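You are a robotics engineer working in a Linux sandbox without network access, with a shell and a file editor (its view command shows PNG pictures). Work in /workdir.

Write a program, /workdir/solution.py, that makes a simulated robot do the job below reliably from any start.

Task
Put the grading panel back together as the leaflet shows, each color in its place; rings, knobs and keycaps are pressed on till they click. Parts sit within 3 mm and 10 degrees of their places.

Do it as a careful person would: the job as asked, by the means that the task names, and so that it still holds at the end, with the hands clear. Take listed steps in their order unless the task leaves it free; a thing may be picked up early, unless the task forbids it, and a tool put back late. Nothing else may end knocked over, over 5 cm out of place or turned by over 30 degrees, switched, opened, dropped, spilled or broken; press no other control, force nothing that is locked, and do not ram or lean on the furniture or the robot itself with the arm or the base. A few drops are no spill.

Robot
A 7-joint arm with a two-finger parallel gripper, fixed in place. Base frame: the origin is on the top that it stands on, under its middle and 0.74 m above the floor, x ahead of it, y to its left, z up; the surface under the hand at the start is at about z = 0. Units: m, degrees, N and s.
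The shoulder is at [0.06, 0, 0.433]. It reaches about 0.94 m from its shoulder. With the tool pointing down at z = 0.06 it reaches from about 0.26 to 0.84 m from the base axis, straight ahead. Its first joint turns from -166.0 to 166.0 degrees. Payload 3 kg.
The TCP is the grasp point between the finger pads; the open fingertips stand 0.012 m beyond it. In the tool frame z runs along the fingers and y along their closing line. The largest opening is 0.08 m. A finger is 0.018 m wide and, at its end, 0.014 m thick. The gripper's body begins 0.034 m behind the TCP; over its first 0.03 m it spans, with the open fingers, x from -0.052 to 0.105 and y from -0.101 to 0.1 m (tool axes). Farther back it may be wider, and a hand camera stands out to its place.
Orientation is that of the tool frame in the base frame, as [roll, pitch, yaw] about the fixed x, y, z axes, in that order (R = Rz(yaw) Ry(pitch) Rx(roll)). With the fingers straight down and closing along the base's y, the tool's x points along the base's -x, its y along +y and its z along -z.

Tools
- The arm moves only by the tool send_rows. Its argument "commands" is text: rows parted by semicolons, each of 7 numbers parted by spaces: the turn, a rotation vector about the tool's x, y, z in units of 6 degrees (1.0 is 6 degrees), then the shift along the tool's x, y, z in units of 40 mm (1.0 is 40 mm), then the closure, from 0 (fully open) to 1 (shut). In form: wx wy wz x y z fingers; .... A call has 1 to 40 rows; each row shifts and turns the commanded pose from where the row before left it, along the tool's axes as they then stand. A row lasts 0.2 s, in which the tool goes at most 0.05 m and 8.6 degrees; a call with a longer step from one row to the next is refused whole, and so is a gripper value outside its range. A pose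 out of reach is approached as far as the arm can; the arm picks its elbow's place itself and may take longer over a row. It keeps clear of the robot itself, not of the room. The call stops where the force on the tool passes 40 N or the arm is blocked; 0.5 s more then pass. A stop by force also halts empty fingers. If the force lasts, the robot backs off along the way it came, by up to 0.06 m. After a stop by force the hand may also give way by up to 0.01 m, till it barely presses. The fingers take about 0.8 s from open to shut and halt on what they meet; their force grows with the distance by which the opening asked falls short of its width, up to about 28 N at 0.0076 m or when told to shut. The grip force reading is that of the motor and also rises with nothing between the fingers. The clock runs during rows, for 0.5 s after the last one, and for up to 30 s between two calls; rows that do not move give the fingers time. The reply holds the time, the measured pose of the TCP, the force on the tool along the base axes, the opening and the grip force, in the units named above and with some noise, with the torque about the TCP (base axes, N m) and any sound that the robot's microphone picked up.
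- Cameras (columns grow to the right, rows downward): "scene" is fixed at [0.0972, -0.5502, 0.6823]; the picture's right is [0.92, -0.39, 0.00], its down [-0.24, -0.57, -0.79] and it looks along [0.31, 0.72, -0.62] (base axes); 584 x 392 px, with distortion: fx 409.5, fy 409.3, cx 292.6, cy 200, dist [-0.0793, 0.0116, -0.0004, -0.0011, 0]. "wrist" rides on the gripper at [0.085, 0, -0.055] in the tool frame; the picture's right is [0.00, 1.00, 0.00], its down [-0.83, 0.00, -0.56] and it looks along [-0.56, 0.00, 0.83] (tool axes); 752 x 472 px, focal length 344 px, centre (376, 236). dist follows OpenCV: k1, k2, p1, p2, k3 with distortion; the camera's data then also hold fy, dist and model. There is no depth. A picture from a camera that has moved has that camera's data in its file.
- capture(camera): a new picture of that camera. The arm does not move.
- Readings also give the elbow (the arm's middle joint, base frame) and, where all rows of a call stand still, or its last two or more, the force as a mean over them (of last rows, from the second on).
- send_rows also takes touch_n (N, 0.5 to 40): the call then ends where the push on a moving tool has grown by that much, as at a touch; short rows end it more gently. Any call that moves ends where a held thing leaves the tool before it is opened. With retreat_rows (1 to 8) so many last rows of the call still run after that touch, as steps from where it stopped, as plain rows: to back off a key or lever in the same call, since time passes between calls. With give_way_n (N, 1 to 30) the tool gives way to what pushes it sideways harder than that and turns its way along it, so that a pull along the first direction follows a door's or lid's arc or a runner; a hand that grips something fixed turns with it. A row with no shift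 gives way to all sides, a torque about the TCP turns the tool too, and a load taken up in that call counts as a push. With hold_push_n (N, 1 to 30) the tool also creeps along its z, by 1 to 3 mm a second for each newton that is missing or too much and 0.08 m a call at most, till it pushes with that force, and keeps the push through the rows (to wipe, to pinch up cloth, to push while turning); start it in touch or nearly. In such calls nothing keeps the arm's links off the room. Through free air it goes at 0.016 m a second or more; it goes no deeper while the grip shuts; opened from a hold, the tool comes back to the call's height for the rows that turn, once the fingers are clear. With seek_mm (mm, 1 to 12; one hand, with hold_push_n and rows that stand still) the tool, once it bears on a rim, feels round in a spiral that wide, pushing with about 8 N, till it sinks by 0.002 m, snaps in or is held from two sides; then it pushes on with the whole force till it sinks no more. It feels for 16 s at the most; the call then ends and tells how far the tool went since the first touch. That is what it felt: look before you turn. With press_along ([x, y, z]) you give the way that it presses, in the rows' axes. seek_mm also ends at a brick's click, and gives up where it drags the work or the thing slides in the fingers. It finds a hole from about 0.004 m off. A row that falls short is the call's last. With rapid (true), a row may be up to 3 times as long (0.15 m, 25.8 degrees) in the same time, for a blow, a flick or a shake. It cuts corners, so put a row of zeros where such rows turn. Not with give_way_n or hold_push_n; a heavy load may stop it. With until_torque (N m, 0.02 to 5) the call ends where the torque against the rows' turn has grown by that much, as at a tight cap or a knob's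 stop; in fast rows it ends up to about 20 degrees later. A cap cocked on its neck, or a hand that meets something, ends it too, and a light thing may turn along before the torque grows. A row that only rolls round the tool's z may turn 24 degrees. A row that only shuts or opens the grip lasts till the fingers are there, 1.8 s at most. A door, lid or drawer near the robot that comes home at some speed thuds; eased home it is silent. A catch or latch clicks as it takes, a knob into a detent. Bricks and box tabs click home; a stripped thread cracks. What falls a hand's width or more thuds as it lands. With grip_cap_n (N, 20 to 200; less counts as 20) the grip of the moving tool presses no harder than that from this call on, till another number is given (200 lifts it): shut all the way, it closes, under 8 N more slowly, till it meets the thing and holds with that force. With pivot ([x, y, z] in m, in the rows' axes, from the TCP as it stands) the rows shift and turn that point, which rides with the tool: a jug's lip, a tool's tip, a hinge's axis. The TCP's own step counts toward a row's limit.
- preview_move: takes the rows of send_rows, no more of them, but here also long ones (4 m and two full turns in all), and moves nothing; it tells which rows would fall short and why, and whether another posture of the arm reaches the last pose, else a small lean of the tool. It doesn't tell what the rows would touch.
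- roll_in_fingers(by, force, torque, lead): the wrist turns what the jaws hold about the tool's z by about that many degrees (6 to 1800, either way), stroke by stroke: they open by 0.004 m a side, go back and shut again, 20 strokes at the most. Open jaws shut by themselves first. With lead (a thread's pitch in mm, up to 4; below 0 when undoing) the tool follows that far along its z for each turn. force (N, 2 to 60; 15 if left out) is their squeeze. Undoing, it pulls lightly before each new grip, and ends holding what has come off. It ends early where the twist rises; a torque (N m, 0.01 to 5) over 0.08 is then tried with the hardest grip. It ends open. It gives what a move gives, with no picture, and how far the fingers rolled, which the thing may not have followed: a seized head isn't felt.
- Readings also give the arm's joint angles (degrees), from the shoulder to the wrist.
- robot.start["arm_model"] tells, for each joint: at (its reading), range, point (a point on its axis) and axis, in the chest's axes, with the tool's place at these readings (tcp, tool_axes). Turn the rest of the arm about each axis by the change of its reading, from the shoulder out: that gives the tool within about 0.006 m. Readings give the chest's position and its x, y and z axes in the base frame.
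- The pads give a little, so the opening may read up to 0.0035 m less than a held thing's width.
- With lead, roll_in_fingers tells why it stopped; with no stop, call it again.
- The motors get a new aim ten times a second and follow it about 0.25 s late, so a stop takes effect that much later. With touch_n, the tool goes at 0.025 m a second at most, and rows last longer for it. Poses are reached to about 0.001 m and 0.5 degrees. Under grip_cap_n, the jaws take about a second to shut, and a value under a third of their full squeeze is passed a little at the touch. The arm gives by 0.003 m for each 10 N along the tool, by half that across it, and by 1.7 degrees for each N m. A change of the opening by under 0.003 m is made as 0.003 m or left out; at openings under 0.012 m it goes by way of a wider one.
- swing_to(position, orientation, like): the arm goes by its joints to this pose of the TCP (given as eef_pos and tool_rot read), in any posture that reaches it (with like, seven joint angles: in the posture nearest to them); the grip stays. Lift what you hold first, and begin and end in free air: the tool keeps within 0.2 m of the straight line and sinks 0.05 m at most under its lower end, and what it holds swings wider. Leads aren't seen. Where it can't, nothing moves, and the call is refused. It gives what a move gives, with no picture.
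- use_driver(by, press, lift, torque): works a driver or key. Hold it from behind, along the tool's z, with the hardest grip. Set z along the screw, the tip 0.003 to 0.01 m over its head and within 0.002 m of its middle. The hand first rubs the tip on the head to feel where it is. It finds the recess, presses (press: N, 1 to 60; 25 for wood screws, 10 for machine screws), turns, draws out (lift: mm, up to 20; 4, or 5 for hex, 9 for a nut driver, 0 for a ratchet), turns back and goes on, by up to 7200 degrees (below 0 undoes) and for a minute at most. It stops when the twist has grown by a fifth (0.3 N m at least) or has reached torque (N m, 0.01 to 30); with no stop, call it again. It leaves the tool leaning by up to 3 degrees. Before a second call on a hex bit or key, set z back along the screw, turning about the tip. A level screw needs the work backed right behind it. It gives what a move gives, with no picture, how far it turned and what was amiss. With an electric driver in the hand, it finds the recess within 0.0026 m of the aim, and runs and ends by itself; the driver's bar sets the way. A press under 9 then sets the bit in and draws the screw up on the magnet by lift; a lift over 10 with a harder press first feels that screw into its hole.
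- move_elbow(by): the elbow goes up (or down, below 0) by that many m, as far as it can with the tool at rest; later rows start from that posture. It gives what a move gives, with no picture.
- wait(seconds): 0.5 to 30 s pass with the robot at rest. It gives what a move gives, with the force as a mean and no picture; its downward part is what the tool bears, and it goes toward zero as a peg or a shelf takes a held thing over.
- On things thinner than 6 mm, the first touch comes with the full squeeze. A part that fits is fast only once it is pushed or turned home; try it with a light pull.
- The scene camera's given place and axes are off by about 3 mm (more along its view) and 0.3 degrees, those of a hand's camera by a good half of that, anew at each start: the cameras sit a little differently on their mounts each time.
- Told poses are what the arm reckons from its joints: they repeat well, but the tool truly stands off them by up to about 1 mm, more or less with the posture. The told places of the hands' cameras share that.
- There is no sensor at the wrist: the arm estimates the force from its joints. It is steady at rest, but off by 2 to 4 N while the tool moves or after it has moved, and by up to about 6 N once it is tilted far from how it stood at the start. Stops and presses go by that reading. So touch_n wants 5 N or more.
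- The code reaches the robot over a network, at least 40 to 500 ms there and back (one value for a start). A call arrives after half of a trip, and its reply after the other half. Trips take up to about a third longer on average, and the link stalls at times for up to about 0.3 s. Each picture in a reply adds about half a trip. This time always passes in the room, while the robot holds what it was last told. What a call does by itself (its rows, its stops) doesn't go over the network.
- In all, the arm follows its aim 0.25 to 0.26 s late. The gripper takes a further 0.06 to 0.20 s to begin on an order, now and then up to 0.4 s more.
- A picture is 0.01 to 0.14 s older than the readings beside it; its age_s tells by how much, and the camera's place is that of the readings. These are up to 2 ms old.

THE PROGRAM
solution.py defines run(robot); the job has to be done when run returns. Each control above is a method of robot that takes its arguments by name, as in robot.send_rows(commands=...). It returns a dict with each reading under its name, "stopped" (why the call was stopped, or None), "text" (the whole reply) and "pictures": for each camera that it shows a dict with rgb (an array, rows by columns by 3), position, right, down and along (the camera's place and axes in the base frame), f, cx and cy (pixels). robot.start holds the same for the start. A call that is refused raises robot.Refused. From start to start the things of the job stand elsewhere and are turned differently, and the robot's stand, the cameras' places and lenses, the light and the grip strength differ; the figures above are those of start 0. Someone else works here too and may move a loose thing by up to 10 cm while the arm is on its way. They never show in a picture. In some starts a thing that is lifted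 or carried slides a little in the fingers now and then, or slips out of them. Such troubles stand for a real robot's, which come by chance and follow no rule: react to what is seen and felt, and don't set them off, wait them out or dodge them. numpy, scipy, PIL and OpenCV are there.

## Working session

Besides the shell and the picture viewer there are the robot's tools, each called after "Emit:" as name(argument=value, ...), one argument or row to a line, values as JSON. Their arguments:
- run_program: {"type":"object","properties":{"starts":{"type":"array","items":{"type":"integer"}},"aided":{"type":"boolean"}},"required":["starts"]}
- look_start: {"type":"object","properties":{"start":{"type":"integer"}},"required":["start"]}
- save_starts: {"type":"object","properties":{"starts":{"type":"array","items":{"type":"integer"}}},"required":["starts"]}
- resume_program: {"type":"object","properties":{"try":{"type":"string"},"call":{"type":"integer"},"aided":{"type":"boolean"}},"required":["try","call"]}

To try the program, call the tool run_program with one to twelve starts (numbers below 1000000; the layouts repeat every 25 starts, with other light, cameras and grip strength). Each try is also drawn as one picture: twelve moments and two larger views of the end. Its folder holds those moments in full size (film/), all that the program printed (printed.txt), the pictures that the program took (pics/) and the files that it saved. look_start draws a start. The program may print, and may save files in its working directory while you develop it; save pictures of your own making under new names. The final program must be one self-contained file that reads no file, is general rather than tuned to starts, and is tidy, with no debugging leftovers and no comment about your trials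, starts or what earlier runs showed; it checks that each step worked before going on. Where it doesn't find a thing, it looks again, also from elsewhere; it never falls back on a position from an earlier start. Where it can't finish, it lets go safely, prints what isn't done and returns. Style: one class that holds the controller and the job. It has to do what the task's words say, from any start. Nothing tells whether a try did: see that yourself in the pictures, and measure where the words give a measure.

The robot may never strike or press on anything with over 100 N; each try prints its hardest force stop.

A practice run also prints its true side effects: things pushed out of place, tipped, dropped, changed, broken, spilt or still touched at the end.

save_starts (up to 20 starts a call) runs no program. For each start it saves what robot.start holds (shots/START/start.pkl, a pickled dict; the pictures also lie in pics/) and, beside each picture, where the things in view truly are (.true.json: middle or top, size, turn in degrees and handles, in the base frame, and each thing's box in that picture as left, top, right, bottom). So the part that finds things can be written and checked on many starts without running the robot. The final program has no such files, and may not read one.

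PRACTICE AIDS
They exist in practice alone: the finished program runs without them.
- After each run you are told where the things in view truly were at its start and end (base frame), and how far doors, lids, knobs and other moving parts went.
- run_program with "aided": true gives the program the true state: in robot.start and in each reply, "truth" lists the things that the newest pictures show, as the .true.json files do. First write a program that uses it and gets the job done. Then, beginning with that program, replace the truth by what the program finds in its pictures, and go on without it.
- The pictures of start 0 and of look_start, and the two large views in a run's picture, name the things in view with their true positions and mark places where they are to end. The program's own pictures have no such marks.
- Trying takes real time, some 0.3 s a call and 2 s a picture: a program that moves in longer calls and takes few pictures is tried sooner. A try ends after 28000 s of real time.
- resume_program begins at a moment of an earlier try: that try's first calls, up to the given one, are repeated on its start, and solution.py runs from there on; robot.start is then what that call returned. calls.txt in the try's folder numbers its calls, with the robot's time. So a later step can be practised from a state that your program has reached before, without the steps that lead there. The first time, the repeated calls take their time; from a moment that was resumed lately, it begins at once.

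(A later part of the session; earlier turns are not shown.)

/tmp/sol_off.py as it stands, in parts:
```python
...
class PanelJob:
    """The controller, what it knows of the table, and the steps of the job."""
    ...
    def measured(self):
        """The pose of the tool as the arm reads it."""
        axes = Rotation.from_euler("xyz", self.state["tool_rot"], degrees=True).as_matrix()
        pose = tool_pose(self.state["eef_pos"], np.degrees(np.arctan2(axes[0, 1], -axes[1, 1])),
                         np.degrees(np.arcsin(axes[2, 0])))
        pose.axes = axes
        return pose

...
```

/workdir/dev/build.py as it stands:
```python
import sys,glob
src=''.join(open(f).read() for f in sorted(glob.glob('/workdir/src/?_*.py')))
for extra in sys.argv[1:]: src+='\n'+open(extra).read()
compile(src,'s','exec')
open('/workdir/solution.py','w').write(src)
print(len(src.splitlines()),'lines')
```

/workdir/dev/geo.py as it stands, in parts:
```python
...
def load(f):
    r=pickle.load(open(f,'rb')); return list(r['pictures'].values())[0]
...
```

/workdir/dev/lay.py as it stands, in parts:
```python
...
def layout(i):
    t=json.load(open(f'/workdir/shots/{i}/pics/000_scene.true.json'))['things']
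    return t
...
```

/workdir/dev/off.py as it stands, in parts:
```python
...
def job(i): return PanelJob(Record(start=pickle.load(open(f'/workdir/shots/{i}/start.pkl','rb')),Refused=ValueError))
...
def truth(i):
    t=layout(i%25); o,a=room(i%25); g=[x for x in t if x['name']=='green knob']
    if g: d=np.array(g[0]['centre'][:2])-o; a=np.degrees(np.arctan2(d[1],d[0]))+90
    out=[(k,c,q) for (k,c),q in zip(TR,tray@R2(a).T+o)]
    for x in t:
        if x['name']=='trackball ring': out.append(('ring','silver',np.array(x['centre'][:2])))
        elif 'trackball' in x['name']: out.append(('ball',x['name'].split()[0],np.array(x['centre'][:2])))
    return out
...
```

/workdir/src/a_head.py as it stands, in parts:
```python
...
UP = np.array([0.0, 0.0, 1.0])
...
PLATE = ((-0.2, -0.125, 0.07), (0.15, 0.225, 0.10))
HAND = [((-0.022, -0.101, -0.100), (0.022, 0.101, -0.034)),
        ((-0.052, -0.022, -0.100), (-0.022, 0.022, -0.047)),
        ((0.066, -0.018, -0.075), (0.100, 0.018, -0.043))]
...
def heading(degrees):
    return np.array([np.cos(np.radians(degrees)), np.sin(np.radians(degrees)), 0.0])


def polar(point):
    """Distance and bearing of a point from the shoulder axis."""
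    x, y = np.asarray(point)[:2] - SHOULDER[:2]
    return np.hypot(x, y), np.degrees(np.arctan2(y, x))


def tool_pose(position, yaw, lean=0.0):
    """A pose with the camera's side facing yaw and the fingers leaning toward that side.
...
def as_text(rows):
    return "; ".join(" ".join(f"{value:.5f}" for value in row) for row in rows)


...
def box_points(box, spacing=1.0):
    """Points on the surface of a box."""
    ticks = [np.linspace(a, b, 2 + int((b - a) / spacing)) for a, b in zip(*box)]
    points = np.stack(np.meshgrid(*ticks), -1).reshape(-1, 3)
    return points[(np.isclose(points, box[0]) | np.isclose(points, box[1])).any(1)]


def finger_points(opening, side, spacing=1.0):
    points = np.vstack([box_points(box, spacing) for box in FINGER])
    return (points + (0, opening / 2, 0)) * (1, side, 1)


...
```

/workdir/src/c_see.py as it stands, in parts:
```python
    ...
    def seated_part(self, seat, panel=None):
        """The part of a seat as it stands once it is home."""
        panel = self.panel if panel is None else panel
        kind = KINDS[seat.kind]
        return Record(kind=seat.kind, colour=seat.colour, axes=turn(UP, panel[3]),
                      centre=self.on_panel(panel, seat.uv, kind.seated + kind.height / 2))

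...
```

```bash
cd /workdir; grep -E "^(===|--|   inhand|   held|   done|!!)|hold_push|touch_n': 6" runs/010_start0/log.txt | cut -c1-210 | sed -n 30,140p
```

```text
=== FILL ring silver (0.0, -0.047) [387.2, 262.3, 33.4]
-- pick ring silver [215.8, 632.5, 11.0] pose [215.8, 632.5, 21.0] yaw 255 twist 179 lean 0
   held [0.74, 0.0, 9.06] hover [215.6, 632.5, 11.0] q 0.95 close [215.3, 631.5, 12.0] q 0.89
-- put pose [387.2, 262.3, 43.4] yaw 225 twist 186 lean 0
   inhand d [-0.76, -0.18, 0.46] rot [-0.0, -0.7, 0.0] q 0.86 at [386.2, 261.5, 89.5] [('trackball ring', [0.387, 0.262, 0.089], -137.0, 0)]
107 send_rows 5 {'touch_n': 6} t 178.2 [387.5, 262.5, 44.3] [-179.8, -0.1, -135.2] F [0.2, -1.1, 2.6] op 0.0571 27.9 J [-85, -51, 139, 135, 87, 30, -65] stopped in row 5: the force on the tool changed by as muc
108 send_rows 10 {'hold_push_n': 20, 'press_along': [-0.0, 0.0, 1.0]} t 181.0 [387.3, 262.6, 43.1] [-179.9, 0.0, -135.2] F [-2.5, -2.2, 19.1] op 0.0572 28.4 J [-85, -52, 139, 135, 88, 30, -66]  {'heard': 'snap'
   done True
=== FILL ring silver (0.092, -0.047) [374.2, 353.6, 33.6]
-- pick ring silver [379.5, 590.0, 11.0] pose [379.5, 590.0, 21.0] yaw 240 twist 178 lean 0
   held [0.27, -0.0, 9.3] hover [378.4, 590.1, 11.0] q 0.95 close [378.1, 589.4, 12.1] q 0.87
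-- put pose [374.2, 353.6, 43.6] yaw 225 twist 177 lean 0
   inhand d [-0.54, -0.26, 0.09] rot [0.0, -0.5, 0.0] q 0.83 at [372.8, 354.2, 88.8] [('trackball ring', [0.374, 0.355, 0.088], 75.0, 0)]
124 send_rows 5 {'touch_n': 6} t 204.8 [373.5, 353.2, 44.7] [-179.9, -0.2, -134.8] F [0.7, 0.3, 2.0] op 0.0572 28.0 J [-78, -54, 138, 127, 80, 33, -49] stopped in row 4: the force on the tool changed by as much
125 send_rows 10 {'hold_push_n': 20, 'press_along': [-0.0, 0.0, 1.0]} t 207.6 [374.1, 353.5, 44.2] [-180.0, 0.0, -134.8] F [-4.1, -2.7, 18.9] op 0.0572 27.9 J [-79, -54, 138, 127, 80, 33, -50]  
126 send_rows 10 {'hold_push_n': 27, 'press_along': [0.0, 0.0, 1.0]} t 210.4 [373.7, 353.1, 43.2] [-180.0, -0.1, -134.8] F [-7.2, -5.9, 28.1] op 0.0572 28.3 J [-79, -55, 138, 127, 80, 33, -50]  {'heard': 'snap'
   done True
=== FILL knob red (-0.11475, 0.06705) [289.6, 133.2, 37.4]
-- pick knob red [282.4, 17.7, 13.0] pose [282.4, 17.7, 21.0] yaw 180 twist 175 lean 0
   held [-1.21, -0.0, 7.55] hover [283.5, 18.9, 13.0] q 0.96 close [282.1, 18.7, 14.1] q 0.91
-- put pose [289.6, 133.2, 45.4] yaw 210 twist 180 lean 0
   inhand d [1.17, -0.04, -0.81] rot [0.0, -0.2, -0.0] q 0.71 at [289.6, 134.3, 93.0] [('red knob', [0.292, 0.135, 0.093], 120.0, 0)]
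143 send_rows 7 {'touch_n': 6} t 235.5 [288.9, 131.4, 52.9] [180.0, -0.1, -149.9] F [1.2, 0.7, 0.8] op 0.0172 27.8 J [-76, -48, 137, 156, 115, 33, -77] stopped in row 4: the force on the tool changed by as much
144 send_rows 10 {'hold_push_n': 20, 'press_along': [-0.0, -0.0, 1.0]} t 238.3 [288.2, 131.3, 45.2] [180.0, 0.2, -149.9] F [-2.9, 0.7, 19.3] op 0.0172 28.2 J [-76, -49, 138, 155, 117, 34, -78]  {'heard': 'snap'
   done True
=== FILL knob green (-0.06885000000000001, 0.06705) [283.6, 177.7, 37.8]
-- pick knob green [282.1, -120.9, 13.0] pose [282.1, -120.9, 21.0] yaw 150 twist 179 lean 0
   held [1.37, 0.0, 7.58] hover [282.8, -121.4, 13.0] q 0.95 close [281.6, -120.8, 14.1] q 0.94
-- put pose [283.6, 177.7, 45.8] yaw 240 twist 202 lean 0
   inhand d [1.13, -0.14, -0.64] rot [0.0, -0.4, 0.0] q 0.74 at [282.0, 177.1, 92.7] [('green knob', [0.284, 0.178, 0.093], 179.0, 0)]
159 send_rows 7 {'touch_n': 6} t 263.0 [284.5, 179.1, 53.8] [179.8, -0.1, -120.3] F [2.1, 2.2, 0.6] op 0.0172 28.3 J [-70, -48, 136, 153, 110, 33, -95] stopped in row 3: the force on the tool changed by as much
160 send_rows 10 {'hold_push_n': 20, 'press_along': [-0.0, -0.0, 1.0]} t 265.8 [284.6, 178.3, 45.6] [180.0, -0.1, -119.9] F [-2.6, -0.4, 22.3] op 0.017 28.0 J [-70, -50, 137, 152, 112, 34, -97]  {'heard': 'snap
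   done True
=== FILL knob blue (-0.02295, 0.06705) [276.9, 223.6, 37.4]
-- pick knob blue [333.6, -51.8, 13.0] pose [333.6, -51.8, 21.0] yaw 165 twist 176 lean 0
   held [0.28, 0.0, 8.58] hover [333.2, -51.9, 13.0] q 0.97 close [331.9, -51.5, 14.1] q 0.90
-- put pose [276.9, 223.6, 45.4] yaw 240 twist 194 lean 0
   inhand d [1.25, -0.16, -0.59] rot [0.0, -0.5, 0.0] q 0.76 at [276.4, 224.0, 92.3] [('blue knob', [0.278, 0.225, 0.092], 165.0, 0)]
177 send_rows 7 {'touch_n': 6} t 292.2 [276.8, 223.2, 55.5] [179.9, 0.0, -120.2] F [1.0, 0.8, 0.7] op 0.0169 27.8 J [-66, -47, 137, 150, 105, 31, -86] stopped in row 4: the force on the tool changed by as much 
178 send_rows 10 {'hold_push_n': 20, 'press_along': [0.0, -0.0, 1.0]} t 295.0 [277.3, 223.1, 47.2] [-180.0, 0.0, -120.3] F [-1.0, -2.6, 19.3] op 0.0169 27.8 J [-67, -49, 138, 149, 107, 31, -87]  {'heard': 'snap
   done True
=== FILL knob white (0.02295, 0.06705) [270.5, 269.1, 37.4]
-- pick knob white [384.2, 18.0, 13.0] pose [384.2, 18.0, 21.0] yaw 180 twist 177 lean 0
   held [0.02, 0.0, 8.27] hover [383.3, 18.2, 13.0] q 0.78 close [382.9, 18.1, 13.6] q 0.68
-- put pose [270.5, 269.1, 45.4] yaw 240 twist 188 lean 0
   inhand d [0.64, 0.06, -0.6] rot [0.0, -1.6, 0.0] q 0.69 at [269.2, 269.2, 91.8] [('white knob', [0.271, 0.27, 0.092], 150.0, 0)]
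194 send_rows 7 {'touch_n': 6} t 318.8 [270.5, 268.8, 47.3] [180.0, 0.2, -120.2] F [1.7, -0.2, 2.6] op 0.0173 28.3 J [-65, -48, 139, 145, 102, 29, -78] stopped in row 6: the force on the tool changed by as much
195 send_rows 10 {'hold_push_n': 20, 'press_along': [0.0, -0.0, 1.0]} t 321.7 [270.4, 268.5, 45.9] [180.0, 0.3, -120.2] F [-1.8, -0.3, 17.7] op 0.0173 27.8 J [-65, -48, 139, 145, 102, 29, -79]  {'heard': 'snap'
   done True
=== FILL knob white (0.06885000000000001, 0.06705) [263.7, 314.6, 37.4]
-- pick knob white [233.4, -51.0, 13.0] pose [234.5, -51.7, 23.7] yaw 150 twist 171 lean 25
   held [-3.68, 0.0, 10.13] hover [233.1, -51.2, 13.0] q 0.86 close [233.1, -51.2, 12.8] q 0.83
-- put pose [264.3, 315.7, 48.1] yaw 240 twist 182 lean 25
   inhand d [0.03, -0.13, -0.37] rot [0.0, -0.5, -0.0] q 0.70 at [269.5, 328.2, 89.0] [('white knob', [0.271, 0.328, 0.09], 179.0, 0)]
219 send_rows 7 {'touch_n': 6} t 352.8 [264.6, 315.0, 48.9] [-179.7, -24.9, -119.7] F [2.1, 1.6, 3.6] op 0.0172 27.7 J [-67, -53, 135, 132, 55, 50, -39] stopped in row 6: the force on the tool changed by as muc
220 send_rows 10 {'hold_push_n': 20, 'press_along': [-0.42, 0.0, 0.91]} t 355.7 [264.9, 315.4, 47.9] [-179.9, -25.1, -119.7] F [-1.1, -1.9, 20.2] op 0.0172 28.6 J [-67, -53, 135, 132, 55, 50, -39]  {'heard': 's
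   done True
=== FILL knob white (0.11475, 0.06705) [257.2, 360.2, 37.4]
-- pick knob white [183.2, -50.8, 13.0] pose [185.3, -50.8, 23.8] yaw 180 twist 191 lean 45
   held [-5.99, -0.0, 9.5] hover [183.2, -50.8, 13.0] q 0.89 close [182.9, -50.9, 13.0] q 0.86
-- set_down
-- pick knob white [281.6, -120.8, 14.1] pose [281.6, -120.8, 22.1] yaw 150 twist 179 lean 0
   held [0.34, -0.0, 7.2] hover [282.0, -121.3, 13.0] q 0.80 close [281.9, -121.4, 13.0] q 0.69
-- put pose [257.2, 360.2, 45.4] yaw 240 twist 179 lean 0
   inhand d [-0.95, 0.0, 0.51] rot [-0.0, 3.0, -0.0] q 0.76 at [255.7, 360.6, 93.3] [('white knob', [0.257, 0.36, 0.094], 150.0, 0)]
253 send_rows 7 {'touch_n': 6} t 407.4 [257.8, 360.9, 45.9] [179.8, -0.2, -119.9] F [1.2, 0.0, 5.1] op 0.0173 28.2 J [-64, -49, 140, 136, 88, 29, -59] stopped in row 6: the force on the tool changed by as much 
254 send_rows 10 {'hold_push_n': 20, 'press_along': [-0.0, -0.0, 1.0]} t 410.2 [258.0, 360.7, 44.7] [179.9, -0.1, -120.0] F [0.0, -2.9, 20.7] op 0.0173 27.6 J [-64, -50, 140, 136, 88, 29, -59]  {'heard': 'snap'
   done True
=== FILL keycap yellow (-0.11536000000000002, 0.0201) [335.8, 139.0, 36.7]
-- pick keycap yellow [333.4, 18.6, 11.5] pose [333.4, 18.6, 19.0] yaw 180 twist 176 lean 0
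   held [-1.38, 0.0, 7.51] hover [333.0, 18.4, 11.5] q 0.93 close [334.0, 18.4, 10.6] q 0.72
-- put pose [335.8, 139.0, 44.2] yaw 278 twist 251 lean 0
   inhand d [1.01, -0.11, -0.76] rot [0.0, -0.4, 0.0] q 0.78 at [333.7, 140.8, 91.0] [('yellow keycap', [0.335, 0.14, 0.092], 8.0, 0)]
272 send_rows 5 {'touch_n': 6} t 438.2 [337.4, 136.5, 47.6] [-179.9, -0.1, -82.0] F [1.3, 1.2, 3.4] op 0.0185 27.8 J [-76, -56, 131, 151, 109, 41, -141] stopped in row 4: the force on the tool changed by as muc
273 send_rows 10 {'hold_push_n': 20, 'press_along': [-0.0, 0.0, 1.0]} t 441.1 [337.2, 137.4, 43.4] [-179.8, 0.0, -82.2] F [2.6, 0.7, 20.9] op 0.0185 27.3 J [-76, -57, 132, 150, 110, 41, -141]  {'heard': 'snap'}
   done True
=== FILL keycap yellow (-0.0824, 0.0201) [331.7, 171.4, 36.8]
-- pick keycap yellow [182.6, -120.6, 11.5] pose [184.7, -121.0, 21.8] yaw 170 twist 199 lean 45
   held [-4.99, 0.0, 10.39] hover [182.7, -121.0, 11.5] q 0.77 close [182.3, -121.1, 11.7] q 0.88
-- set_down
-- pick keycap yellow [281.6, -120.8, 12.6] pose [281.6, -120.8, 20.1] yaw 151 twist 180 lean 0
   held [0.08, -0.0, 8.25] hover [281.0, -122.1, 11.5] q 0.94 close [281.2, -122.4, 10.9] q 0.81
-- put pose [331.7, 171.4, 44.3] yaw 278 twist 246 lean 0
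   inhand d [0.93, -0.07, -0.42] rot [-0.0, -0.3, -0.0] q 0.79 at [331.0, 171.7, 91.7] [('yellow keycap', [0.332, 0.171, 0.092], 7.0, 0)]
307 send_rows 5 {'touch_n': 6} t 493.9 [331.5, 171.3, 48.8] [179.8, -0.2, -82.3] F [2.4, 1.3, 1.3] op 0.0184 28.0 J [-62, -66, 126, 150, 110, 51, -129] stopped in row 4: the force on the tool changed by as much
308 send_rows 10 {'hold_push_n': 20, 'press_along': [-0.0, -0.0, 1.0]} t 496.7 [332.0, 171.8, 44.5] [180.0, -0.4, -82.3] F [3.7, 3.1, 19.5] op 0.0184 27.9 J [-62, -66, 127, 150, 110, 51, -129]  {'heard': 'snap'
   done True
=== FILL keycap teal (-0.049440000000000005, 0.0201) [326.4, 204.1, 36.9]
-- pick keycap teal [382.9, -52.5, 11.5] pose [382.9, -52.5, 19.0] yaw 171 twist 181 lean 0
   held [-0.62, -0.0, 6.96] hover [383.0, -52.1, 11.5] q 0.92 close [383.4, -51.9, 10.8] q 0.79
-- put pose [326.4, 204.1, 44.4] yaw 278 twist 240 lean 0
   inhand d [0.55, -0.11, -0.54] rot [-0.0, -0.2, -0.0] q 0.75 at [325.5, 205.8, 91.8] []
324 send_rows 5 {'touch_n': 6} t 523.0 [326.5, 204.4, 47.1] [179.6, -0.1, -82.5] F [1.9, 0.8, 1.9] op 0.0184 28.2 J [-60, -64, 126, 148, 107, 49, -124] stopped in row 4: the force on the tool changed by as much
325 send_rows 10 {'hold_push_n': 20, 'press_along': [-0.0, -0.01, 1.0]} t 525.9 [327.0, 203.6, 42.7] [179.8, 0.0, -82.7] F [1.2, 0.7, 20.4] op 0.0184 27.7 J [-61, -65, 127, 147, 108, 49, -124]  {'heard': 'snap'
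   done True
=== FILL keycap teal (-0.01648, 0.0201) [321.9, 236.9, 36.8]
-- pick keycap teal [233.6, 18.1, 11.5] pose [234.9, 18.3, 21.7] yaw 189 twist 182 lean 25
   held [-3.28, 0.0, 11.2] hover [233.6, 19.2, 11.5] q 0.88 close [233.6, 19.3, 10.3] q 0.81
-- put pose [321.7, 238.2, 47.0] yaw 278 twist 226 lean 25
   inhand d [0.56, -0.05, -0.58] rot [0.0, 0.3, -0.0] q 0.78 at [318.3, 251.3, 86.7] [('teal keycap', [0.32, 0.251, 0.088], 8.0, 0)]
344 send_rows 5 {'touch_n': 6} t 552.9 [321.7, 238.7, 47.8] [-179.9, -25.0, -82.5] F [5.7, 1.3, -10.3] op 0.0182 28.4 J [-55, -67, 128, 139, 70, 44, -86] stopped in row 4: the force on the tool changed by as mu
   done True
=== FILL keycap orange (0.01648, 0.0201) [316.8, 269.5, 37.0]
-- pick keycap orange [332.5, -121.4, 11.5] pose [332.5, -121.4, 19.0] yaw 188 twist 212 lean 0
   held [-0.43, -0.0, 7.8] hover [332.4, -121.7, 11.5] q 0.92 close [332.8, -121.5, 10.6] q 0.75
-- put pose [316.8, 269.5, 44.5] yaw 278 twist 231 lean 0
   inhand d [0.19, -0.12, -0.58] rot [-0.0, -0.2, -0.0] q 0.80 at [316.1, 270.9, 92.4] []
363 send_rows 5 {'touch_n': 6} t 582.3 [317.2, 269.1, 44.9] [-179.9, 0.1, -82.4] F [2.2, -1.5, 4.8] op 0.0185 28.1 J [-60, -61, 129, 142, 102, 44, -115] stopped in row 5: the force on the tool changed by as muc
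364 send_rows 10 {'hold_push_n': 20, 'press_along': [0.0, 0.0, 1.0]} t 585.1 [317.4, 269.1, 43.7] [-180.0, 0.1, -82.4] F [-1.0, -1.6, 18.5] op 0.0185 28.0 J [-60, -61, 129, 142, 102, 44, -115]  {'heard': 'snap'
   done True
=== FILL keycap orange (0.049440000000000005, 0.0201) [312.1, 302.6, 36.9]
```

```bash
cd /workdir; grep -n "preview" runs/010_start0/log.txt | grep -v " ok" | cut -c1-330 | head -14; grep -c preview runs/010_start0/log.txt; python3 - <<'E'
import pickle
s=pickle.load(open('/workdir/shots/0/start.pkl','rb'))
import pprint; pprint.pprint(s['arm_model'],width=200,compact=True)
E
```

```text
308:199 preview 10 would fall short: row 4, 5, 6, 7, 8, 9, 10 (row 4: joint 2, 7 at its end (1 is at the shoulder); short by 0.014 m and 4.0 degrees; another posture of the arm reaches the last pose)
309:200 preview 10 would fall short: row 4, 5, 6, 7, 8, 9, 10 (row 4: joint 2, 7 at its end (1 is at the shoulder); short by 0.044 m and 13.0 degrees; another posture of the arm reaches the last pose)
310:201 preview 10 would fall short: row 6, 7, 8, 9, 10 (row 6: joint 1, 7 at its end (1 is at the shoulder); short by 0.096 m and 1.0 degrees; another posture of the arm reaches the last pose)
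311:202 preview 10 would fall short: row 5, 6, 7, 8, 9, 10 (row 5: joint 1, 7 at its end (1 is at the shoulder); short by 0.014 m and 0.0 degrees; another posture of the arm reaches the last pose)
312:203 preview 10 would fall short: row 4, 5, 6, 7, 8, 9, 10 (row 4: joint 1, 7 at its end (1 is at the shoulder); short by 0.012 m and 4.0 degrees; another posture of the arm reaches the last pose)
486:329 preview 10 would fall short: row 4, 5, 6, 7, 8, 9, 10 (row 4: joint 2, 7 at its end (1 is at the shoulder); short by 0.033 m and 16.0 degrees; another posture of the arm reaches the last pose)
595:406 preview 10 would fall short: row 7, 8, 9, 10 (row 7: the arm would meet the robot's body; short by 0.011 m and 0.0 degrees; no clear posture reaches the last pose from here; it does with the tool turned by [-6.0, 12.0, 8.0] degrees about the base axes)
596:407 preview 10 would fall short: row 6, 7, 8, 9, 10 (row 6: joint 3, 7 at its end (1 is at the shoulder); short by 0.038 m and 0.0 degrees; another posture of the arm reaches the last pose)
599:409 preview 10 would fall short: row 7, 8, 9, 10 (row 7: the arm would meet the robot's body; short by 0.011 m and 0.0 degrees; no clear posture reaches the last pose from here; it does with the tool turned by [-6.0, 12.0, 8.0] degrees about the base axes)
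600:410 preview 10 would fall short: row 6, 7, 8, 9, 10 (row 6: joint 3, 7 at its end (1 is at the shoulder); short by 0.038 m and 0.0 degrees; another posture of the arm reaches the last pose)
603:412 preview 10 would fall short: row 7, 8, 9, 10 (row 7: the arm would meet the robot's body; short by 0.011 m and 0.0 degrees; no clear posture reaches the last pose from here; it does with the tool turned by [-6.0, 12.0, 8.0] degrees about the base axes)
604:413 preview 10 would fall short: row 6, 7, 8, 9, 10 (row 6: joint 3, 7 at its end (1 is at the shoulder); short by 0.038 m and 0.0 degrees; another posture of the arm reaches the last pose)
607:415 preview 10 would fall short: row 7, 8, 9, 10 (row 7: the arm would meet the robot's body; short by 0.011 m and 0.0 degrees; no clear posture reaches the last pose from here; it does with the tool turned by [-6.0, 12.0, 8.0] degrees about the base axes)
608:416 preview 10 would fall short: row 6, 7, 8, 9, 10 (row 6: joint 3, 7 at its end (1 is at the shoulder); short by 0.038 m and 0.0 degrees; another posture of the arm reaches the last pose)
101
{'at': [8.17, -14.6, -23.45, 147.69, -7.99, 46.02, -9.03],
 'axis': [[0.0, 0.0, 1.0], [-0.142, 0.9899, 0.0], [-0.2495, -0.0358, 0.9677], [0.2508, 0.9628, 0.1003], [0.7109, -0.1129, -0.6942], [0.1571, 0.9876, 0.0003], [0.0004, 0.0003, -1.0]],
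 'point': [[0.06, 0.0, 0.0], [0.06, 0.0, 0.0], [-0.0189, -0.0113, 0.3058], [0.0583, -0.0334, 0.3249], [0.3855, -0.097, 0.1171], [0.3855, -0.097, 0.1171], [0.4724, -0.1108, 0.0102]],
 'range': [[-164.0, 164.0], [-99.0, 99.0], [-164.0, 164.0], [6.0, 174.0], [-164.0, 164.0], [-33.0, 179.0], [-209.0, 119.0]],
 'slides': [False, False, False, False, False, False, False],
 'tcp': [0.4725, -0.1108, -0.0898],
 'tool_axes': [[-1.0, 0.0001, -0.0004], [0.0001, 1.0, 0.0003], [0.0004, 0.0003, -1.0]]}
```

```bash
cd /workdir; cat dev/lay.py; cat dev/t13.py; cat > dev/t14.py <<'E'
import sys; sys.path.insert(0,'/workdir/dev')
from off import *
def dplate(p): 
    d=np.maximum(np.array(PLATE[0][:2])-p[:2],p[:2]-np.array(PLATE[1][:2])); return np.linalg.norm(np.maximum(d,0)) if d.max()>0 else d.max()
for i in range(25):
    J=job(i); t=layout(i); p=[x for x in t if x['name']=='grading panel'][0]
    J.panel=np.r_[p['centre'][:2],0,p['yaw']]
    T=sorted(truth(i),key=lambda t:dplate(t[2]))
    S=sorted(J.seats,key=lambda s:dplate(J.seated_part(s).centre))
    print(i,'panel',np.round(J.panel,3)[[0,1,3]],'|',' '.join('%s%s(%.3f,%.3f)d%.0f'%(t[1][:2],t[0][:2],*t[2],dplate(t[2])*1e3) for t in T[:3]),'|',' '.join('%s%s(%.3f,%.3f)d%.0f'%(s.colour[:2],s.kind[:2],*J.seated_part(s).centre[:2],dplate(J.seated_part(s).centre)*1e3) for s in S[:3]))
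E
python3 dev/t14.py
```

```text
import json,numpy as np
def layout(i):
    t=json.load(open(f'/workdir/shots/{i}/pics/000_scene.true.json'))['things']
    return t
def R2(a): c,s=np.cos(np.radians(a)),np.sin(np.radians(a)); return np.array([[c,-s],[s,c]])
def room(i):
    t=layout(i); k=[x for x in t if x['name']=='red knob'][0]
    return np.array(k['centre'][:2]),k['yaw']-90
tray=np.array([(x,y) for x in (-.1,-.05,0,.05,.1) for y in (0,-.07,-.14)])[:-1]
targets=np.array([(x,-.048) for x in (-.094,0,.094)]+[(-.1175+.047*k,.068) for k in range(6)]+[(-.1175+.0336*k,.02) for k in range(8)])
if __name__=='__main__':
  for i in range(25):
    t=layout(i); o,a=room(i); p=t[0]
    T=targets@R2(p['yaw']).T+p['centre'][:2]
    P=tray@R2(a).T+o
    rs=lambda X:np.hypot(X[:,0]-.06,X[:,1])
    rings=np.array([x['centre'][:2] for x in t if 'trackball' in x['name']])
    pr=(np.array(p['centre'][:2])-o)@R2(a)
    print(i,'room',np.round(o,3),a,'panel in room',np.round(pr,3),round((p['yaw']-a+180)%360-180),'tgt r',np.round(np.sort(rs(T))[[0,1,2,-1]],3),'near',np.round(T[rs(T).argmin()],3),'tray',np.round(np.sort(rs(P))[:6],3),'ring',np.round(np.sort(rs(rings))[-2:],3))
from t7 import *
rec=pickle.load(open('/tmp/rec.pkl','rb'))
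T=[]
for i,f,p,t in rec:
    c=json.load(open(os.path.dirname(f)+'/../cal.json'))
    if p is None or (t is None and p.trust>.55):
        J=job(i); J.mount_error=np.array(c['err']); J.panel=np.array(c['panel']); v=J.make_view(loadpic(f))
        if p is None:
            p=J.fit_loose(v,Record(kind=t[0],colour=t[1],centre=np.r_[t[2],.021],axes=np.eye(3)),(2,2,2)); J.name_colour(v,p)
            g=[np.linalg.norm(x[0].centre-p.centre) for x in J.round_guesses(v,'ball',.004)]
            print(i,f[-13:-10],t[1],'q %.2f trust %.2f'%(p.quality,J.trust(v,p)),len(g),np.argmin(g),round(min(g),4))
        else: p.quality=p.trust; p.colour='X'+p.colour
        T.append(crop(v,p,150))
T+=[0*T[0]]*(-len(T)%10)
cv2.imwrite('a.jpg',np.vstack([np.hstack(T[k:k+10]) for k in range(0,len(T),10)])[...,::-1])
0 panel [ 0.342  0.256 98.   ] | yeke(0.183,-0.120)d33 whkn(0.184,-0.050)d34 puke(0.184,0.020)d34 | blkn(0.279,0.224)d129 whkn(0.272,0.269)d130 grkn(0.285,0.178)d135
1 panel [  0.284   0.163 -90.   ] | puke(0.185,-0.082)d35 whkn(0.187,-0.152)d45 teke(0.235,-0.081)d85 | grba(0.237,0.163)d87 whba(0.237,0.071)d87 siri(0.237,0.163)d87
2 panel [   0.227    0.36  -160.   ] | puke(0.183,0.121)d33 whkn(0.185,0.051)d35 yeke(0.186,-0.019)d36 | whkn(0.142,0.258)d33 whkn(0.185,0.273)d60 puke(0.125,0.302)d77
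3 panel [ 0.42  -0.052 47.   ] | puke(0.166,-0.114)d16 whkn(0.119,-0.166)d41 teke(0.203,-0.148)d58 | rekn(0.293,-0.090)d143 grkn(0.324,-0.057)d174 yeke(0.327,-0.123)d177
4 panel [  0.443  -0.303 -73.   ] | whkn(0.159,-0.190)d65 yeke(0.089,-0.193)d68 puke(0.229,-0.186)d100 | blba(0.371,-0.229)d244 siri(0.371,-0.229)d244 yeke(0.428,-0.187)d285
5 panel [  0.243   0.397 -92.   ] | puke(0.195,0.175)d45 whkn(0.195,0.105)d45 yeke(0.195,0.035)d45 | whba(0.193,0.307)d92 siri(0.193,0.307)d92 puke(0.259,0.281)d123
6 panel [  0.244   0.371 176.   ] | puke(0.185,0.165)d35 whkn(0.187,0.095)d37 yeke(0.189,0.025)d39 | whkn(0.171,0.309)d86 whkn(0.125,0.312)d87 whkn(0.216,0.306)d105
7 panel [  0.509   0.072 -42.   ] | yeke(0.205,-0.083)d55 orke(0.242,-0.116)d92 whkn(0.252,-0.031)d102 | blba(0.409,0.099)d259 siri(0.409,0.099)d259 yeke(0.437,0.164)d287
8 panel [  0.227   0.386 171.   ] | puke(0.184,0.130)d34 whkn(0.188,0.060)d38 yeke(0.191,-0.010)d41 | whkn(0.149,0.331)d106 whkn(0.194,0.323)d108 whkn(0.103,0.338)d113
9 panel [  0.22    0.344 153.   ] | yeke(0.184,-0.022)d34 whkn(0.186,0.048)d36 puke(0.187,0.118)d37 | whkn(0.169,0.295)d72 blkn(0.210,0.274)d77 whkn(0.128,0.316)d91
10 panel [  0.401  -0.276 179.   ] | whkn(0.105,-0.195)d70 yeke(0.035,-0.195)d70 puke(0.175,-0.195)d74 | whba(0.310,-0.227)d190 siri(0.310,-0.227)d190 puke(0.285,-0.294)d217
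11 panel [  0.265   0.354 178.   ] | puke(0.186,0.114)d36 whkn(0.187,0.044)d37 yeke(0.188,-0.026)d38 | whkn(0.148,0.291)d66 whkn(0.194,0.289)d78 whkn(0.240,0.288)d110
12 panel [ 3.56e-01 -1.10e-02  1.49e+02] | puke(0.176,-0.108)d26 whkn(0.123,-0.154)d29 teke(0.209,-0.145)d62 | whkn(0.223,-0.009)d73 puke(0.247,0.031)d97 whkn(0.262,-0.033)d112
13 panel [ 0.378 -0.321 76.   ] | whkn(0.105,-0.195)d70 yeke(0.035,-0.195)d70 puke(0.175,-0.195)d74 | whkn(0.341,-0.193)d203 whkn(0.330,-0.238)d212 whkn(0.318,-0.283)d231
14 panel [  0.294   0.406 159.   ] | yeke(0.186,0.058)d36 whkn(0.189,0.128)d39 puke(0.192,0.198)d42 | whkn(0.206,0.368)d154 whkn(0.163,0.385)d160 whkn(0.249,0.352)d160
15 panel [  0.262   0.348 160.   ] | puke(0.195,0.125)d45 whkn(0.195,0.055)d45 yeke(0.195,-0.015)d45 | whkn(0.174,0.309)d87 whkn(0.218,0.293)d96 whkn(0.131,0.324)d99
16 panel [  0.468   0.16  -35.   ] | yeke(0.224,-0.055)d74 orke(0.258,-0.092)d108 whkn(0.276,-0.008)d126 | blba(0.366,0.174)d216 siri(0.366,0.174)d216 yeke(0.385,0.243)d236
17 panel [ 0.254  0.41  24.   ] | puke(0.178,0.185)d28 whkn(0.179,0.115)d29 yeke(0.180,0.045)d30 | blba(0.189,0.330)d112 siri(0.189,0.330)d112 yeke(0.140,0.381)d156
18 panel [ 3.63e-01 -3.00e-03 -1.28e+02] | puke(0.158,-0.113)d8 whkn(0.107,-0.161)d36 teke(0.192,-0.149)d49 | whba(0.269,-0.047)d119 siri(0.269,-0.047)d119 puke(0.308,-0.106)d158
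19 panel [0.24  0.315 7.   ] | yeke(0.187,-0.014)d37 whkn(0.190,0.056)d40 puke(0.193,0.126)d43 | blba(0.154,0.257)d32 siri(0.154,0.257)d32 yeke(0.123,0.321)d96
20 panel [   0.218    0.321 -165.   ] | puke(0.188,0.123)d38 whkn(0.189,0.053)d39 yeke(0.189,-0.017)d39 | whkn(0.125,0.227)d2 whkn(0.169,0.238)d23 puke(0.112,0.272)d47
21 panel [  0.311   0.406 -10.   ] | puke(0.195,0.225)d45 whkn(0.195,0.155)d45 yeke(0.195,0.085)d45 | blba(0.212,0.376)d163 siri(0.212,0.376)d163 grba(0.303,0.360)d204
22 panel [  0.279   0.401 -88.   ] | yeke(0.182,0.045)d32 whkn(0.186,0.115)d36 puke(0.190,0.185)d40 | whba(0.235,0.307)d119 siri(0.235,0.307)d119 puke(0.303,0.286)d165
23 panel [  0.227   0.349 154.   ] | puke(0.195,0.125)d45 whkn(0.195,0.055)d45 yeke(0.195,-0.015)d45 | whkn(0.177,0.299)d79 blkn(0.218,0.279)d87 whkn(0.136,0.319)d94
24 panel [  0.44   -0.228 -84.   ] | yeke(0.111,-0.195)d70 whkn(0.180,-0.191)d73 puke(0.250,-0.187)d118 | blba(0.384,-0.141)d234 siri(0.384,-0.141)d234 grba(0.393,-0.233)d266
```

```bash
cd /workdir; cat > dev/x_env.py <<'E'
import re,json
def run(robot):
    J=PanelJob(robot)
    out=[]; log=open('log.txt','w')
    def swing(p):
        b=polar(p.position)[1]
        try:
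            J.state=robot.swing_to(position=[float(x) for x in p.position],orientation=[float(x) for x in Rotation.from_matrix(p.axes).as_euler('xyz',degrees=True)],like=[float(b),10,0,140,0,40,float(180-p.twist)])
            print(J.state['text'],file=log)
        except robot.Refused as e: print('refused',e,file=log)
        J.aim=J.measured()
    for name,edge,n in (('front0',(.15,0.0),0),('front12',(.15,.12),0),('corner',(.15,-.113),0),('side',(.125,.225),90),('side0',(.05,.225),90)):
        e=np.array([*edge,0]); nv=heading(n)
        swing(tool_pose(e+nv*.25+.2*UP,n+180,0))
        for z in (0.021,0.046):
            if (name.startswith('side'))!=(z>.03): continue
            for lean in (-35,-25,-12,0,12,25,35,45,52,60):
                for off in (0,20,-20,45,-45,90,-90,180):
                    if off==180 and lean>0: continue
                    if off!=180 and lean<0: continue
                    a=tool_pose(e+nv*.2+z*UP,n+180+off,lean); b=tool_pose(e-nv*.03+z*UP,n+180+off,lean)
                    if not 60<a.twist<385: continue
                    b.yaw=a.yaw
                    rows=J.rows([a],.3,45); k=len(rows)
                    rows.append([0,0,0,*(a.axes.T@(b.position-a.position))/.04,0.6])
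                    try: t=robot.preview_move(commands=as_text(rows))['text']
                    except robot.Refused as ex: t='refused '+str(ex)
                    m=re.search(r'\(row (\d+): (.*?); short by ([\d.]+) m and ([\d.]+)',t)
                    d=None
                    if m and int(m.group(1))==k+1: d=float(m.group(3))-.03
                    out.append((name,z,lean,off,d,m and m.group(2)))
                    print(name,z,lean,off,k,d,t[:200].replace('\n',' '),file=log)
    json.dump(out,open('env.json','w'))
E
python3 dev/build.py dev/x_env.py
```

```text
1143 lines
```

Emit:
run_program(
  starts=[20],
  aided=true,
)

```text
start 20: the program ran to its end; ended at 121 s after 270 calls; force stops 0; side effects: none; picture: runs/011_start20/film.png
truly, at the start (base frame, m): grading panel middle [0.218, 0.321, 0.019], turned -165.0 degrees; black trackball middle [0.308, 0.536, 0.022], turned 90.0 degrees; grey trackball middle [0.393, 0.535, 0.022], turned 90.0 degrees; white trackball middle [0.223, 0.536, 0.022], turned 90.0 degrees; trackball ring middle [0.019, 0.614, 0.007], turned -51.0 degrees; trackball ring middle [0.309, 0.636, 0.011], turned 90.0 degrees; trackball ring middle [0.394, 0.635, 0.011], turned 90.0 degrees; red knob middle [0.288, 0.124, 0.014], turned 90.0 degrees; green knob middle [0.289, -0.016, 0.014], turned 90.0 degrees; blue knob middle [0.338, 0.054, 0.014], turned 90.0 degrees; white knob middle [0.188, 0.053, 0.014], turned 90.0 degrees; white knob middle [0.238, 0.053, 0.014], turned 90.0 degrees; white knob middle [0.388, 0.124, 0.014], turned 90.0 degrees; yellow keycap middle [0.189, -0.017, 0.012], turned -99.0 degrees; yellow keycap middle [0.338, 0.124, 0.012], turned -90.0 degrees;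 teal keycap middle [0.238, 0.123, 0.012], turned -81.0 degrees
truly, at the end (base frame, m): grading panel middle [0.218, 0.321, 0.019], turned -165.0 degrees; black trackball middle [0.308, 0.536, 0.022], turned 90.0 degrees; grey trackball middle [0.393, 0.535, 0.022], turned 90.0 degrees; white trackball middle [0.223, 0.536, 0.022], turned 90.0 degrees; trackball ring middle [0.019, 0.614, 0.007], turned -51.0 degrees; trackball ring middle [0.309, 0.636, 0.011], turned 90.0 degrees; trackball ring middle [0.394, 0.635, 0.011], turned 90.0 degrees; red knob middle [0.288, 0.124, 0.014], turned 90.0 degrees; white knob middle [0.388, 0.124, 0.014], turned 90.0 degrees; yellow keycap middle [0.338, 0.124, 0.012], turned -90.0 degrees; teal keycap middle [0.238, 0.123, 0.012], turned -81.0 degrees; teal keycap middle [0.388, 0.054, 0.012], turned -99.0 degrees; purple keycap middle [0.188, 0.123, 0.012], turned -99.0 degrees; trackball tray middle [0.308, 0.591, 0.006], turned -90.0 degrees
```

```bash
cd /workdir; head -30 runs/011_start20/log.txt | cut -c1-260; python3 - <<'E'
import json,sys
sys.path.insert(0,'dev')
from off import *
out=json.load(open('runs/011_start20/env.json'))
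E={'front0':((.15,0),0),'front12':((.15,.12),0),'corner':((.15,-.113),0),'side':((.125,.225),90),'side0':((.05,.225),90)}
hand=np.vstack([box_points(b,.004) for b in HAND]+[finger_points(.032,s,.004) for s in(-1,1)])
def model(name,z,lean,off):
    (x,y),n=E[name]
    for d in np.arange(.15,-.03,-.001):
        p=tool_pose(np.array([x,y,z])+d*heading(n),n+180+off,lean); w=hand@p.axes.T+p.position
        if np.maximum(PLATE[0]-w,w-PLATE[1]).max(1).min()<0: break
    return d
for name in E:
    print(name)
    for lean in (-35,-25,-12,0,12,25,35,45,52,60):
        print('  %3d'%lean,' '.join('%4d:%4s/%4.0f%s'%(o[3],'-' if o[4] is None else '%.0f'%(o[4]*1e3),model(*o[:4])*1e3,' ' if o[5] and 'body' in o[5] else '*') for o in out if o[0]==name and o[2]==lean))
E
```

```text
t: 1.6
eef_pos: [0.4002, -0.0003, 0.1994]
tool_rot: [179.9, -0.1, -179.9]
wrist_force: [1.1, 1.3, 1.5]
wrist_torque: [-0.21, 0.15, 0.04]
opening: 0.0799
grip_force: 0.1
joint angles: [0.7, -2.8, -0.8, 166.8, 0.3, 16.1, -0.5]
elbow: [0.127, 0.0001, 0.7529]
chest position: [0.0, 0.0001, 0.4331]
chest axes: [[1.0, -0.0001, 0.0], [0.0001, 1.0, 0.0], [0.0, 0.0, 1.0]]
front0 0.021 -35 180 5 0.016 would fall short: row 6 (row 6: the arm would meet the robot's body; short by 0.046 m and 0.0 degrees; no clear posture reaches the last pose from here)
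front0 0.021 -25 180 5 0.026000000000000002 would fall short: row 6 (row 6: the arm would meet the robot's body; short by 0.056 m and 0.0 degrees; no clear posture reaches the last pose from here)
front0 0.021 -12 180 5 0.040999999999999995 would fall short: row 6 (row 6: the arm would meet the robot's body; short by 0.071 m and 0.0 degrees; no clear posture reaches the last pose from here)
front0 0.021 0 0 1 0.142 would fall short: row 2 (row 2: joint 6 at its end (1 is at the shoulder); short by 0.172 m and 0.0 degrees; no clear posture reaches the last pose from here)
front0 0.021 0 20 1 0.142 would fall short: row 2 (row 2: joint 6 at its end (1 is at the shoulder); short by 0.172 m and 0.0 degrees; no clear posture reaches the last pose from here)
front0 0.021 0 -20 1 0.142 would fall short: row 2 (row 2: joint 6 at its end (1 is at the shoulder); short by 0.172 m and 0.0 degrees; no clear posture reaches the last pose from here)
front0 0.021 0 45 1 0.142 would fall short: row 2 (row 2: joint 6 at its end (1 is at the shoulder); short by 0.172 m and 0.0 degrees; no clear posture reaches the last pose from here)
front0 0.021 0 -45 2 0.142 would fall short: row 3 (row 3: joint 6 at its end (1 is at the shoulder); short by 0.172 m and 0.0 degrees; no clear posture reaches the last pose from here)
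front0 0.021 0 90 2 0.142 would fall short: row 3 (row 3: joint 6 at its end (1 is at the shoulder); short by 0.172 m and 0.0 degrees; no clear posture reaches the last pose from here)
front0 0.021 0 -90 3 0.142 would fall short: row 4 (row 4: joint 6 at its end (1 is at the shoulder); short by 0.172 m and 0.0 degrees; no clear posture reaches the last pose from here)
front0 0.021 0 180 4 0.142 would fall short: row 5 (row 5: joint 6 at its end (1 is at the shoulder); short by 0.172 m and 0.0 degrees; no clear posture reaches the last pose from here)
front0 0.021 12 0 1 0.08600000000000001 would fall short: row 2 (row 2: the arm would meet the robot's body; short by 0.116 m and 0.0 degrees; no clear posture reaches the last pose from here)
front0 0.021 12 20 1 0.095 would fall short: row 2 (row 2: the arm would meet the robot's body; short by 0.125 m and 0.0 degrees; no clear posture reaches the last pose from here)
front0 0.021 12 -20 1 0.085 would fall short: row 2 (row 2: the arm would meet the robot's body; short by 0.115 m and 0.0 degrees; no clear posture reaches the last pose from here)
front0 0.021 12 45 2 0.074 would fall short: row 3 (row 3: the arm would meet the robot's body; short by 0.104 m and 0.0 degrees; no clear posture reaches the last pose from here)
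front0 0.021 12 -45 2 0.074 would fall short: row 3 (row 3: the arm would meet the robot's body; short by 0.104 m and 0.0 degrees; no clear posture reaches the last pose from here)
front0 0.021 12 90 3 0.14100000000000001 would fall short: row 4 (row 4: the arm would meet the robot's body; short by 0.171 m and 0.0 degrees; no clear posture reaches the last pose from here)
front0 0.021 12 -90 3 0.125 would fall short: row 4 (row 4: the arm would meet the robot's body; short by 0.155 m and 0.0 degrees; no clear posture reaches the last pose from here)
front0 0.021 25 0 1 0.074 would fall short: row 2 (row 2: the arm would meet the robot's body; short by 0.104 m and 0.0 degrees; no clear posture reaches the last pose from here)
front0
  -35  180:  16/  15 
  -25  180:  26/  27 
  -12  180:  41/  41 
    0    0: 142/ 100*   20: 142/ 100*  -20: 142/ 100*   45: 142/  86*  -45: 142/  86*   90: 142/ 101*  -90: 142/ 101*  180: 142/  52*
   12    0:  86/  88    20:  95/  89   -20:  85/  89    45:  74/  79   -45:  74/  79    90: 141/ 101   -90: 125/ 101 
   25    0:  74/  65    20:  72/  67   -20:  74/  67    45:  85/  71   -45:  66/  71    90: 102/ 101   -90: 100/ 101 
   35    0:  58/  35    20:  58/  39   -20:  59/  39    45:  59/  65   -45:  59/  65    90: 102/ 101   -90:  98/ 101 
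   45    0:  39/  16    20:  40/  21   -20:  40/  21    45:  52/  57   -45:  52/  57    90: 102/ 101   -90:  98/ 101 
   52    0:  25/   6    20:  28/  12   -20:  26/  12    45:  45/  51   -45:  46/  51    90: 102/ 101   -90:  98/ 101 
   60    0:   9/  -5    20:  13/   2   -20:  12/   2    45:  33/  41   -45:  38/  41    90: 102/ 101   -90:  98/ 101 
front12
  -35  180:  15/  15 
  -25  180:  27/  27 
  -12  180:  39/  41 
    0    0: 107/ 100*   20: 107/ 100*  -20: 107/ 100*   45: 107/  86*  -45: 107/  86*   90: 107/ 101*  -90: 105/ 101*  180: 107/  52*
   12    0:  87/  88    20:  85/  89   -20:  85/  89    45:  72/  79   -45:  79/  79    90: 108/ 101   -90: 148/ 101*
   25    0:   3/  65    20:  28/  67   -20:  29/  67    45:  65/  71   -45:  65/  71    90: 102/ 101   -90: 139/ 101*
   35    0: -13/  35    20:  19/  39   -20:  20/  39    45:  58/  65   -45:  59/  65    90: 102/ 101   -90:  98/ 101 
   45    0: -23/  16    20:   9/  21   -20:  10/  21    45:  51/  57   -45:  52/  57    90: 102/ 101   -90:  98/ 101 
   52    0:   -/   6*   20:  -1/  12   -20:   3/  12    45:  43/  51   -45:  45/  51    90: 102/ 101   -90:  98/ 101 
   60    0:   -/  -5*   20: -16/   2   -20:  -8/   2    45:  29/  41   -45:  36/  41    90: 102/ 101   -90:  97/ 101 
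corner
  -35  180:  15/  15 
  -25  180:  32/  27 
  -12  180:  39/  41 
    0    0: 111/ 100*   20: 111/  82*  -20: 111/ 100*   45: 111/  86*  -45: 113/  83*   90: 114/ 101*  -90: 113/ 101*  180: 109/  52*
   12    0:  87/  88    20:  81/  85   -20:  85/  89    45:  72/  79   -45:  69/  75    90: 164/ 101   -90:  98/ 101 
   25    0:  13/  65    20:  28/  67   -20:   3/  67    45:  65/  71   -45:  20/  59    90: 161/ 101   -90:  98/ 101 
   35    0: -13/  35    20:  29/  39   -20:  -8/  39    45:  62/  65   -45:  -1/  37    90: 102/ 101   -90:  98/ 101 
   45    0: -23/  16    20:   9/  21   -20: -18/  21    45:  50/  57   -45: -16/  24    90: 102/ 101   -90:   -/  18*
   52    0:   -/   6*   20:   0/  12   -20:   -/  11*   45:  43/  51   -45:   -/  17*   90: 102/ 101   -90:   -/  18*
   60    0:   -/  -5*   20: -13/   2   -20:   -/  -1*   45:  32/  41   -45:   -/   4*   90: 102/ 101   -90:   -/  18*
side
  -35  180:  -6/  -2 
  -25  180:   9/   5 
  -12  180:  33/  26 
    0    0:  92/ 100    20:  86/ 100   -20:  91/ 100    45:  74/  86   -45:  71/  83    90:  92/ 101   -90:  92/ 101   180:  43/  52 
   12    0:   2/  14    20:  32/  48   -20:   9/  23    45:  66/  81   -45:  26/  45    90:  94/ 101   -90:  92/ 101 
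   25    0:  -8/   5    20:  23/  39   -20:  -1/  14    45:  59/  75   -45:  12/  30    90:  94/ 101   -90:  92/ 101 
   35    0: -13/  -2    20:  16/  33   -20:  -8/   7    45:  53/  70   -45:   3/  22    90:  94/ 101   -90:  92/ 101 
   45    0: -17/  -9    20:   9/  26   -20: -16/  -1    45:  48/  65   -45:  -7/  12    90:  95/ 101   -90:  91/ 101 
   52    0: -21/ -14    20:   4/  22   -20: -20/  -7    45:  43/  62   -45: -13/   6    90:  95/ 101   -90:  86/ 101 
   60    0: -26/ -19    20:   0/  17   -20: -26/ -12    45:  40/  58   -45: -20/  -4    90:  96/ 101   -90:  76/ 101 
side0
  -35  180:  -4/  -2 
  -25  180:   9/   5 
  -12  180:  35/  26 
    0    0:  92/ 100    20:  91/ 100   -20:  91/ 100    45:  75/  86   -45:  75/  86    90:  94/ 101   -90:  94/ 101   180:  45/  52 
   12    0:   2/  14    20:  32/  48   -20:  33/  48    45:  66/  81   -45:  68/  81    90:  94/ 101   -90:  93/ 101 
   25    0:  -7/   5    20:  23/  39   -20:  23/  39    45:  59/  75   -45:  59/  75    90:  94/ 101   -90:  94/ 101 
   35    0: -11/  -2    20:  17/  33   -20:  16/  33    45:  53/  70   -45:  53/  70    90:  95/ 101   -90:  94/ 101 
   45    0: -16/  -9    20:  10/  26   -20:  10/  26    45:  48/  65   -45:  48/  65    90:  95/ 101   -90:  94/ 101 
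   52    0: -20/ -14    20:   6/  22   -20:   6/  22    45:  45/  62   -45:  45/  62    90:  96/ 101   -90:  92/ 101 
   60    0: -26/ -19    20:   2/  17   -20:   2/  15    45:  42/  58   -45:  42/  58    90:  96/ 101   -90:  92/ 101 
```

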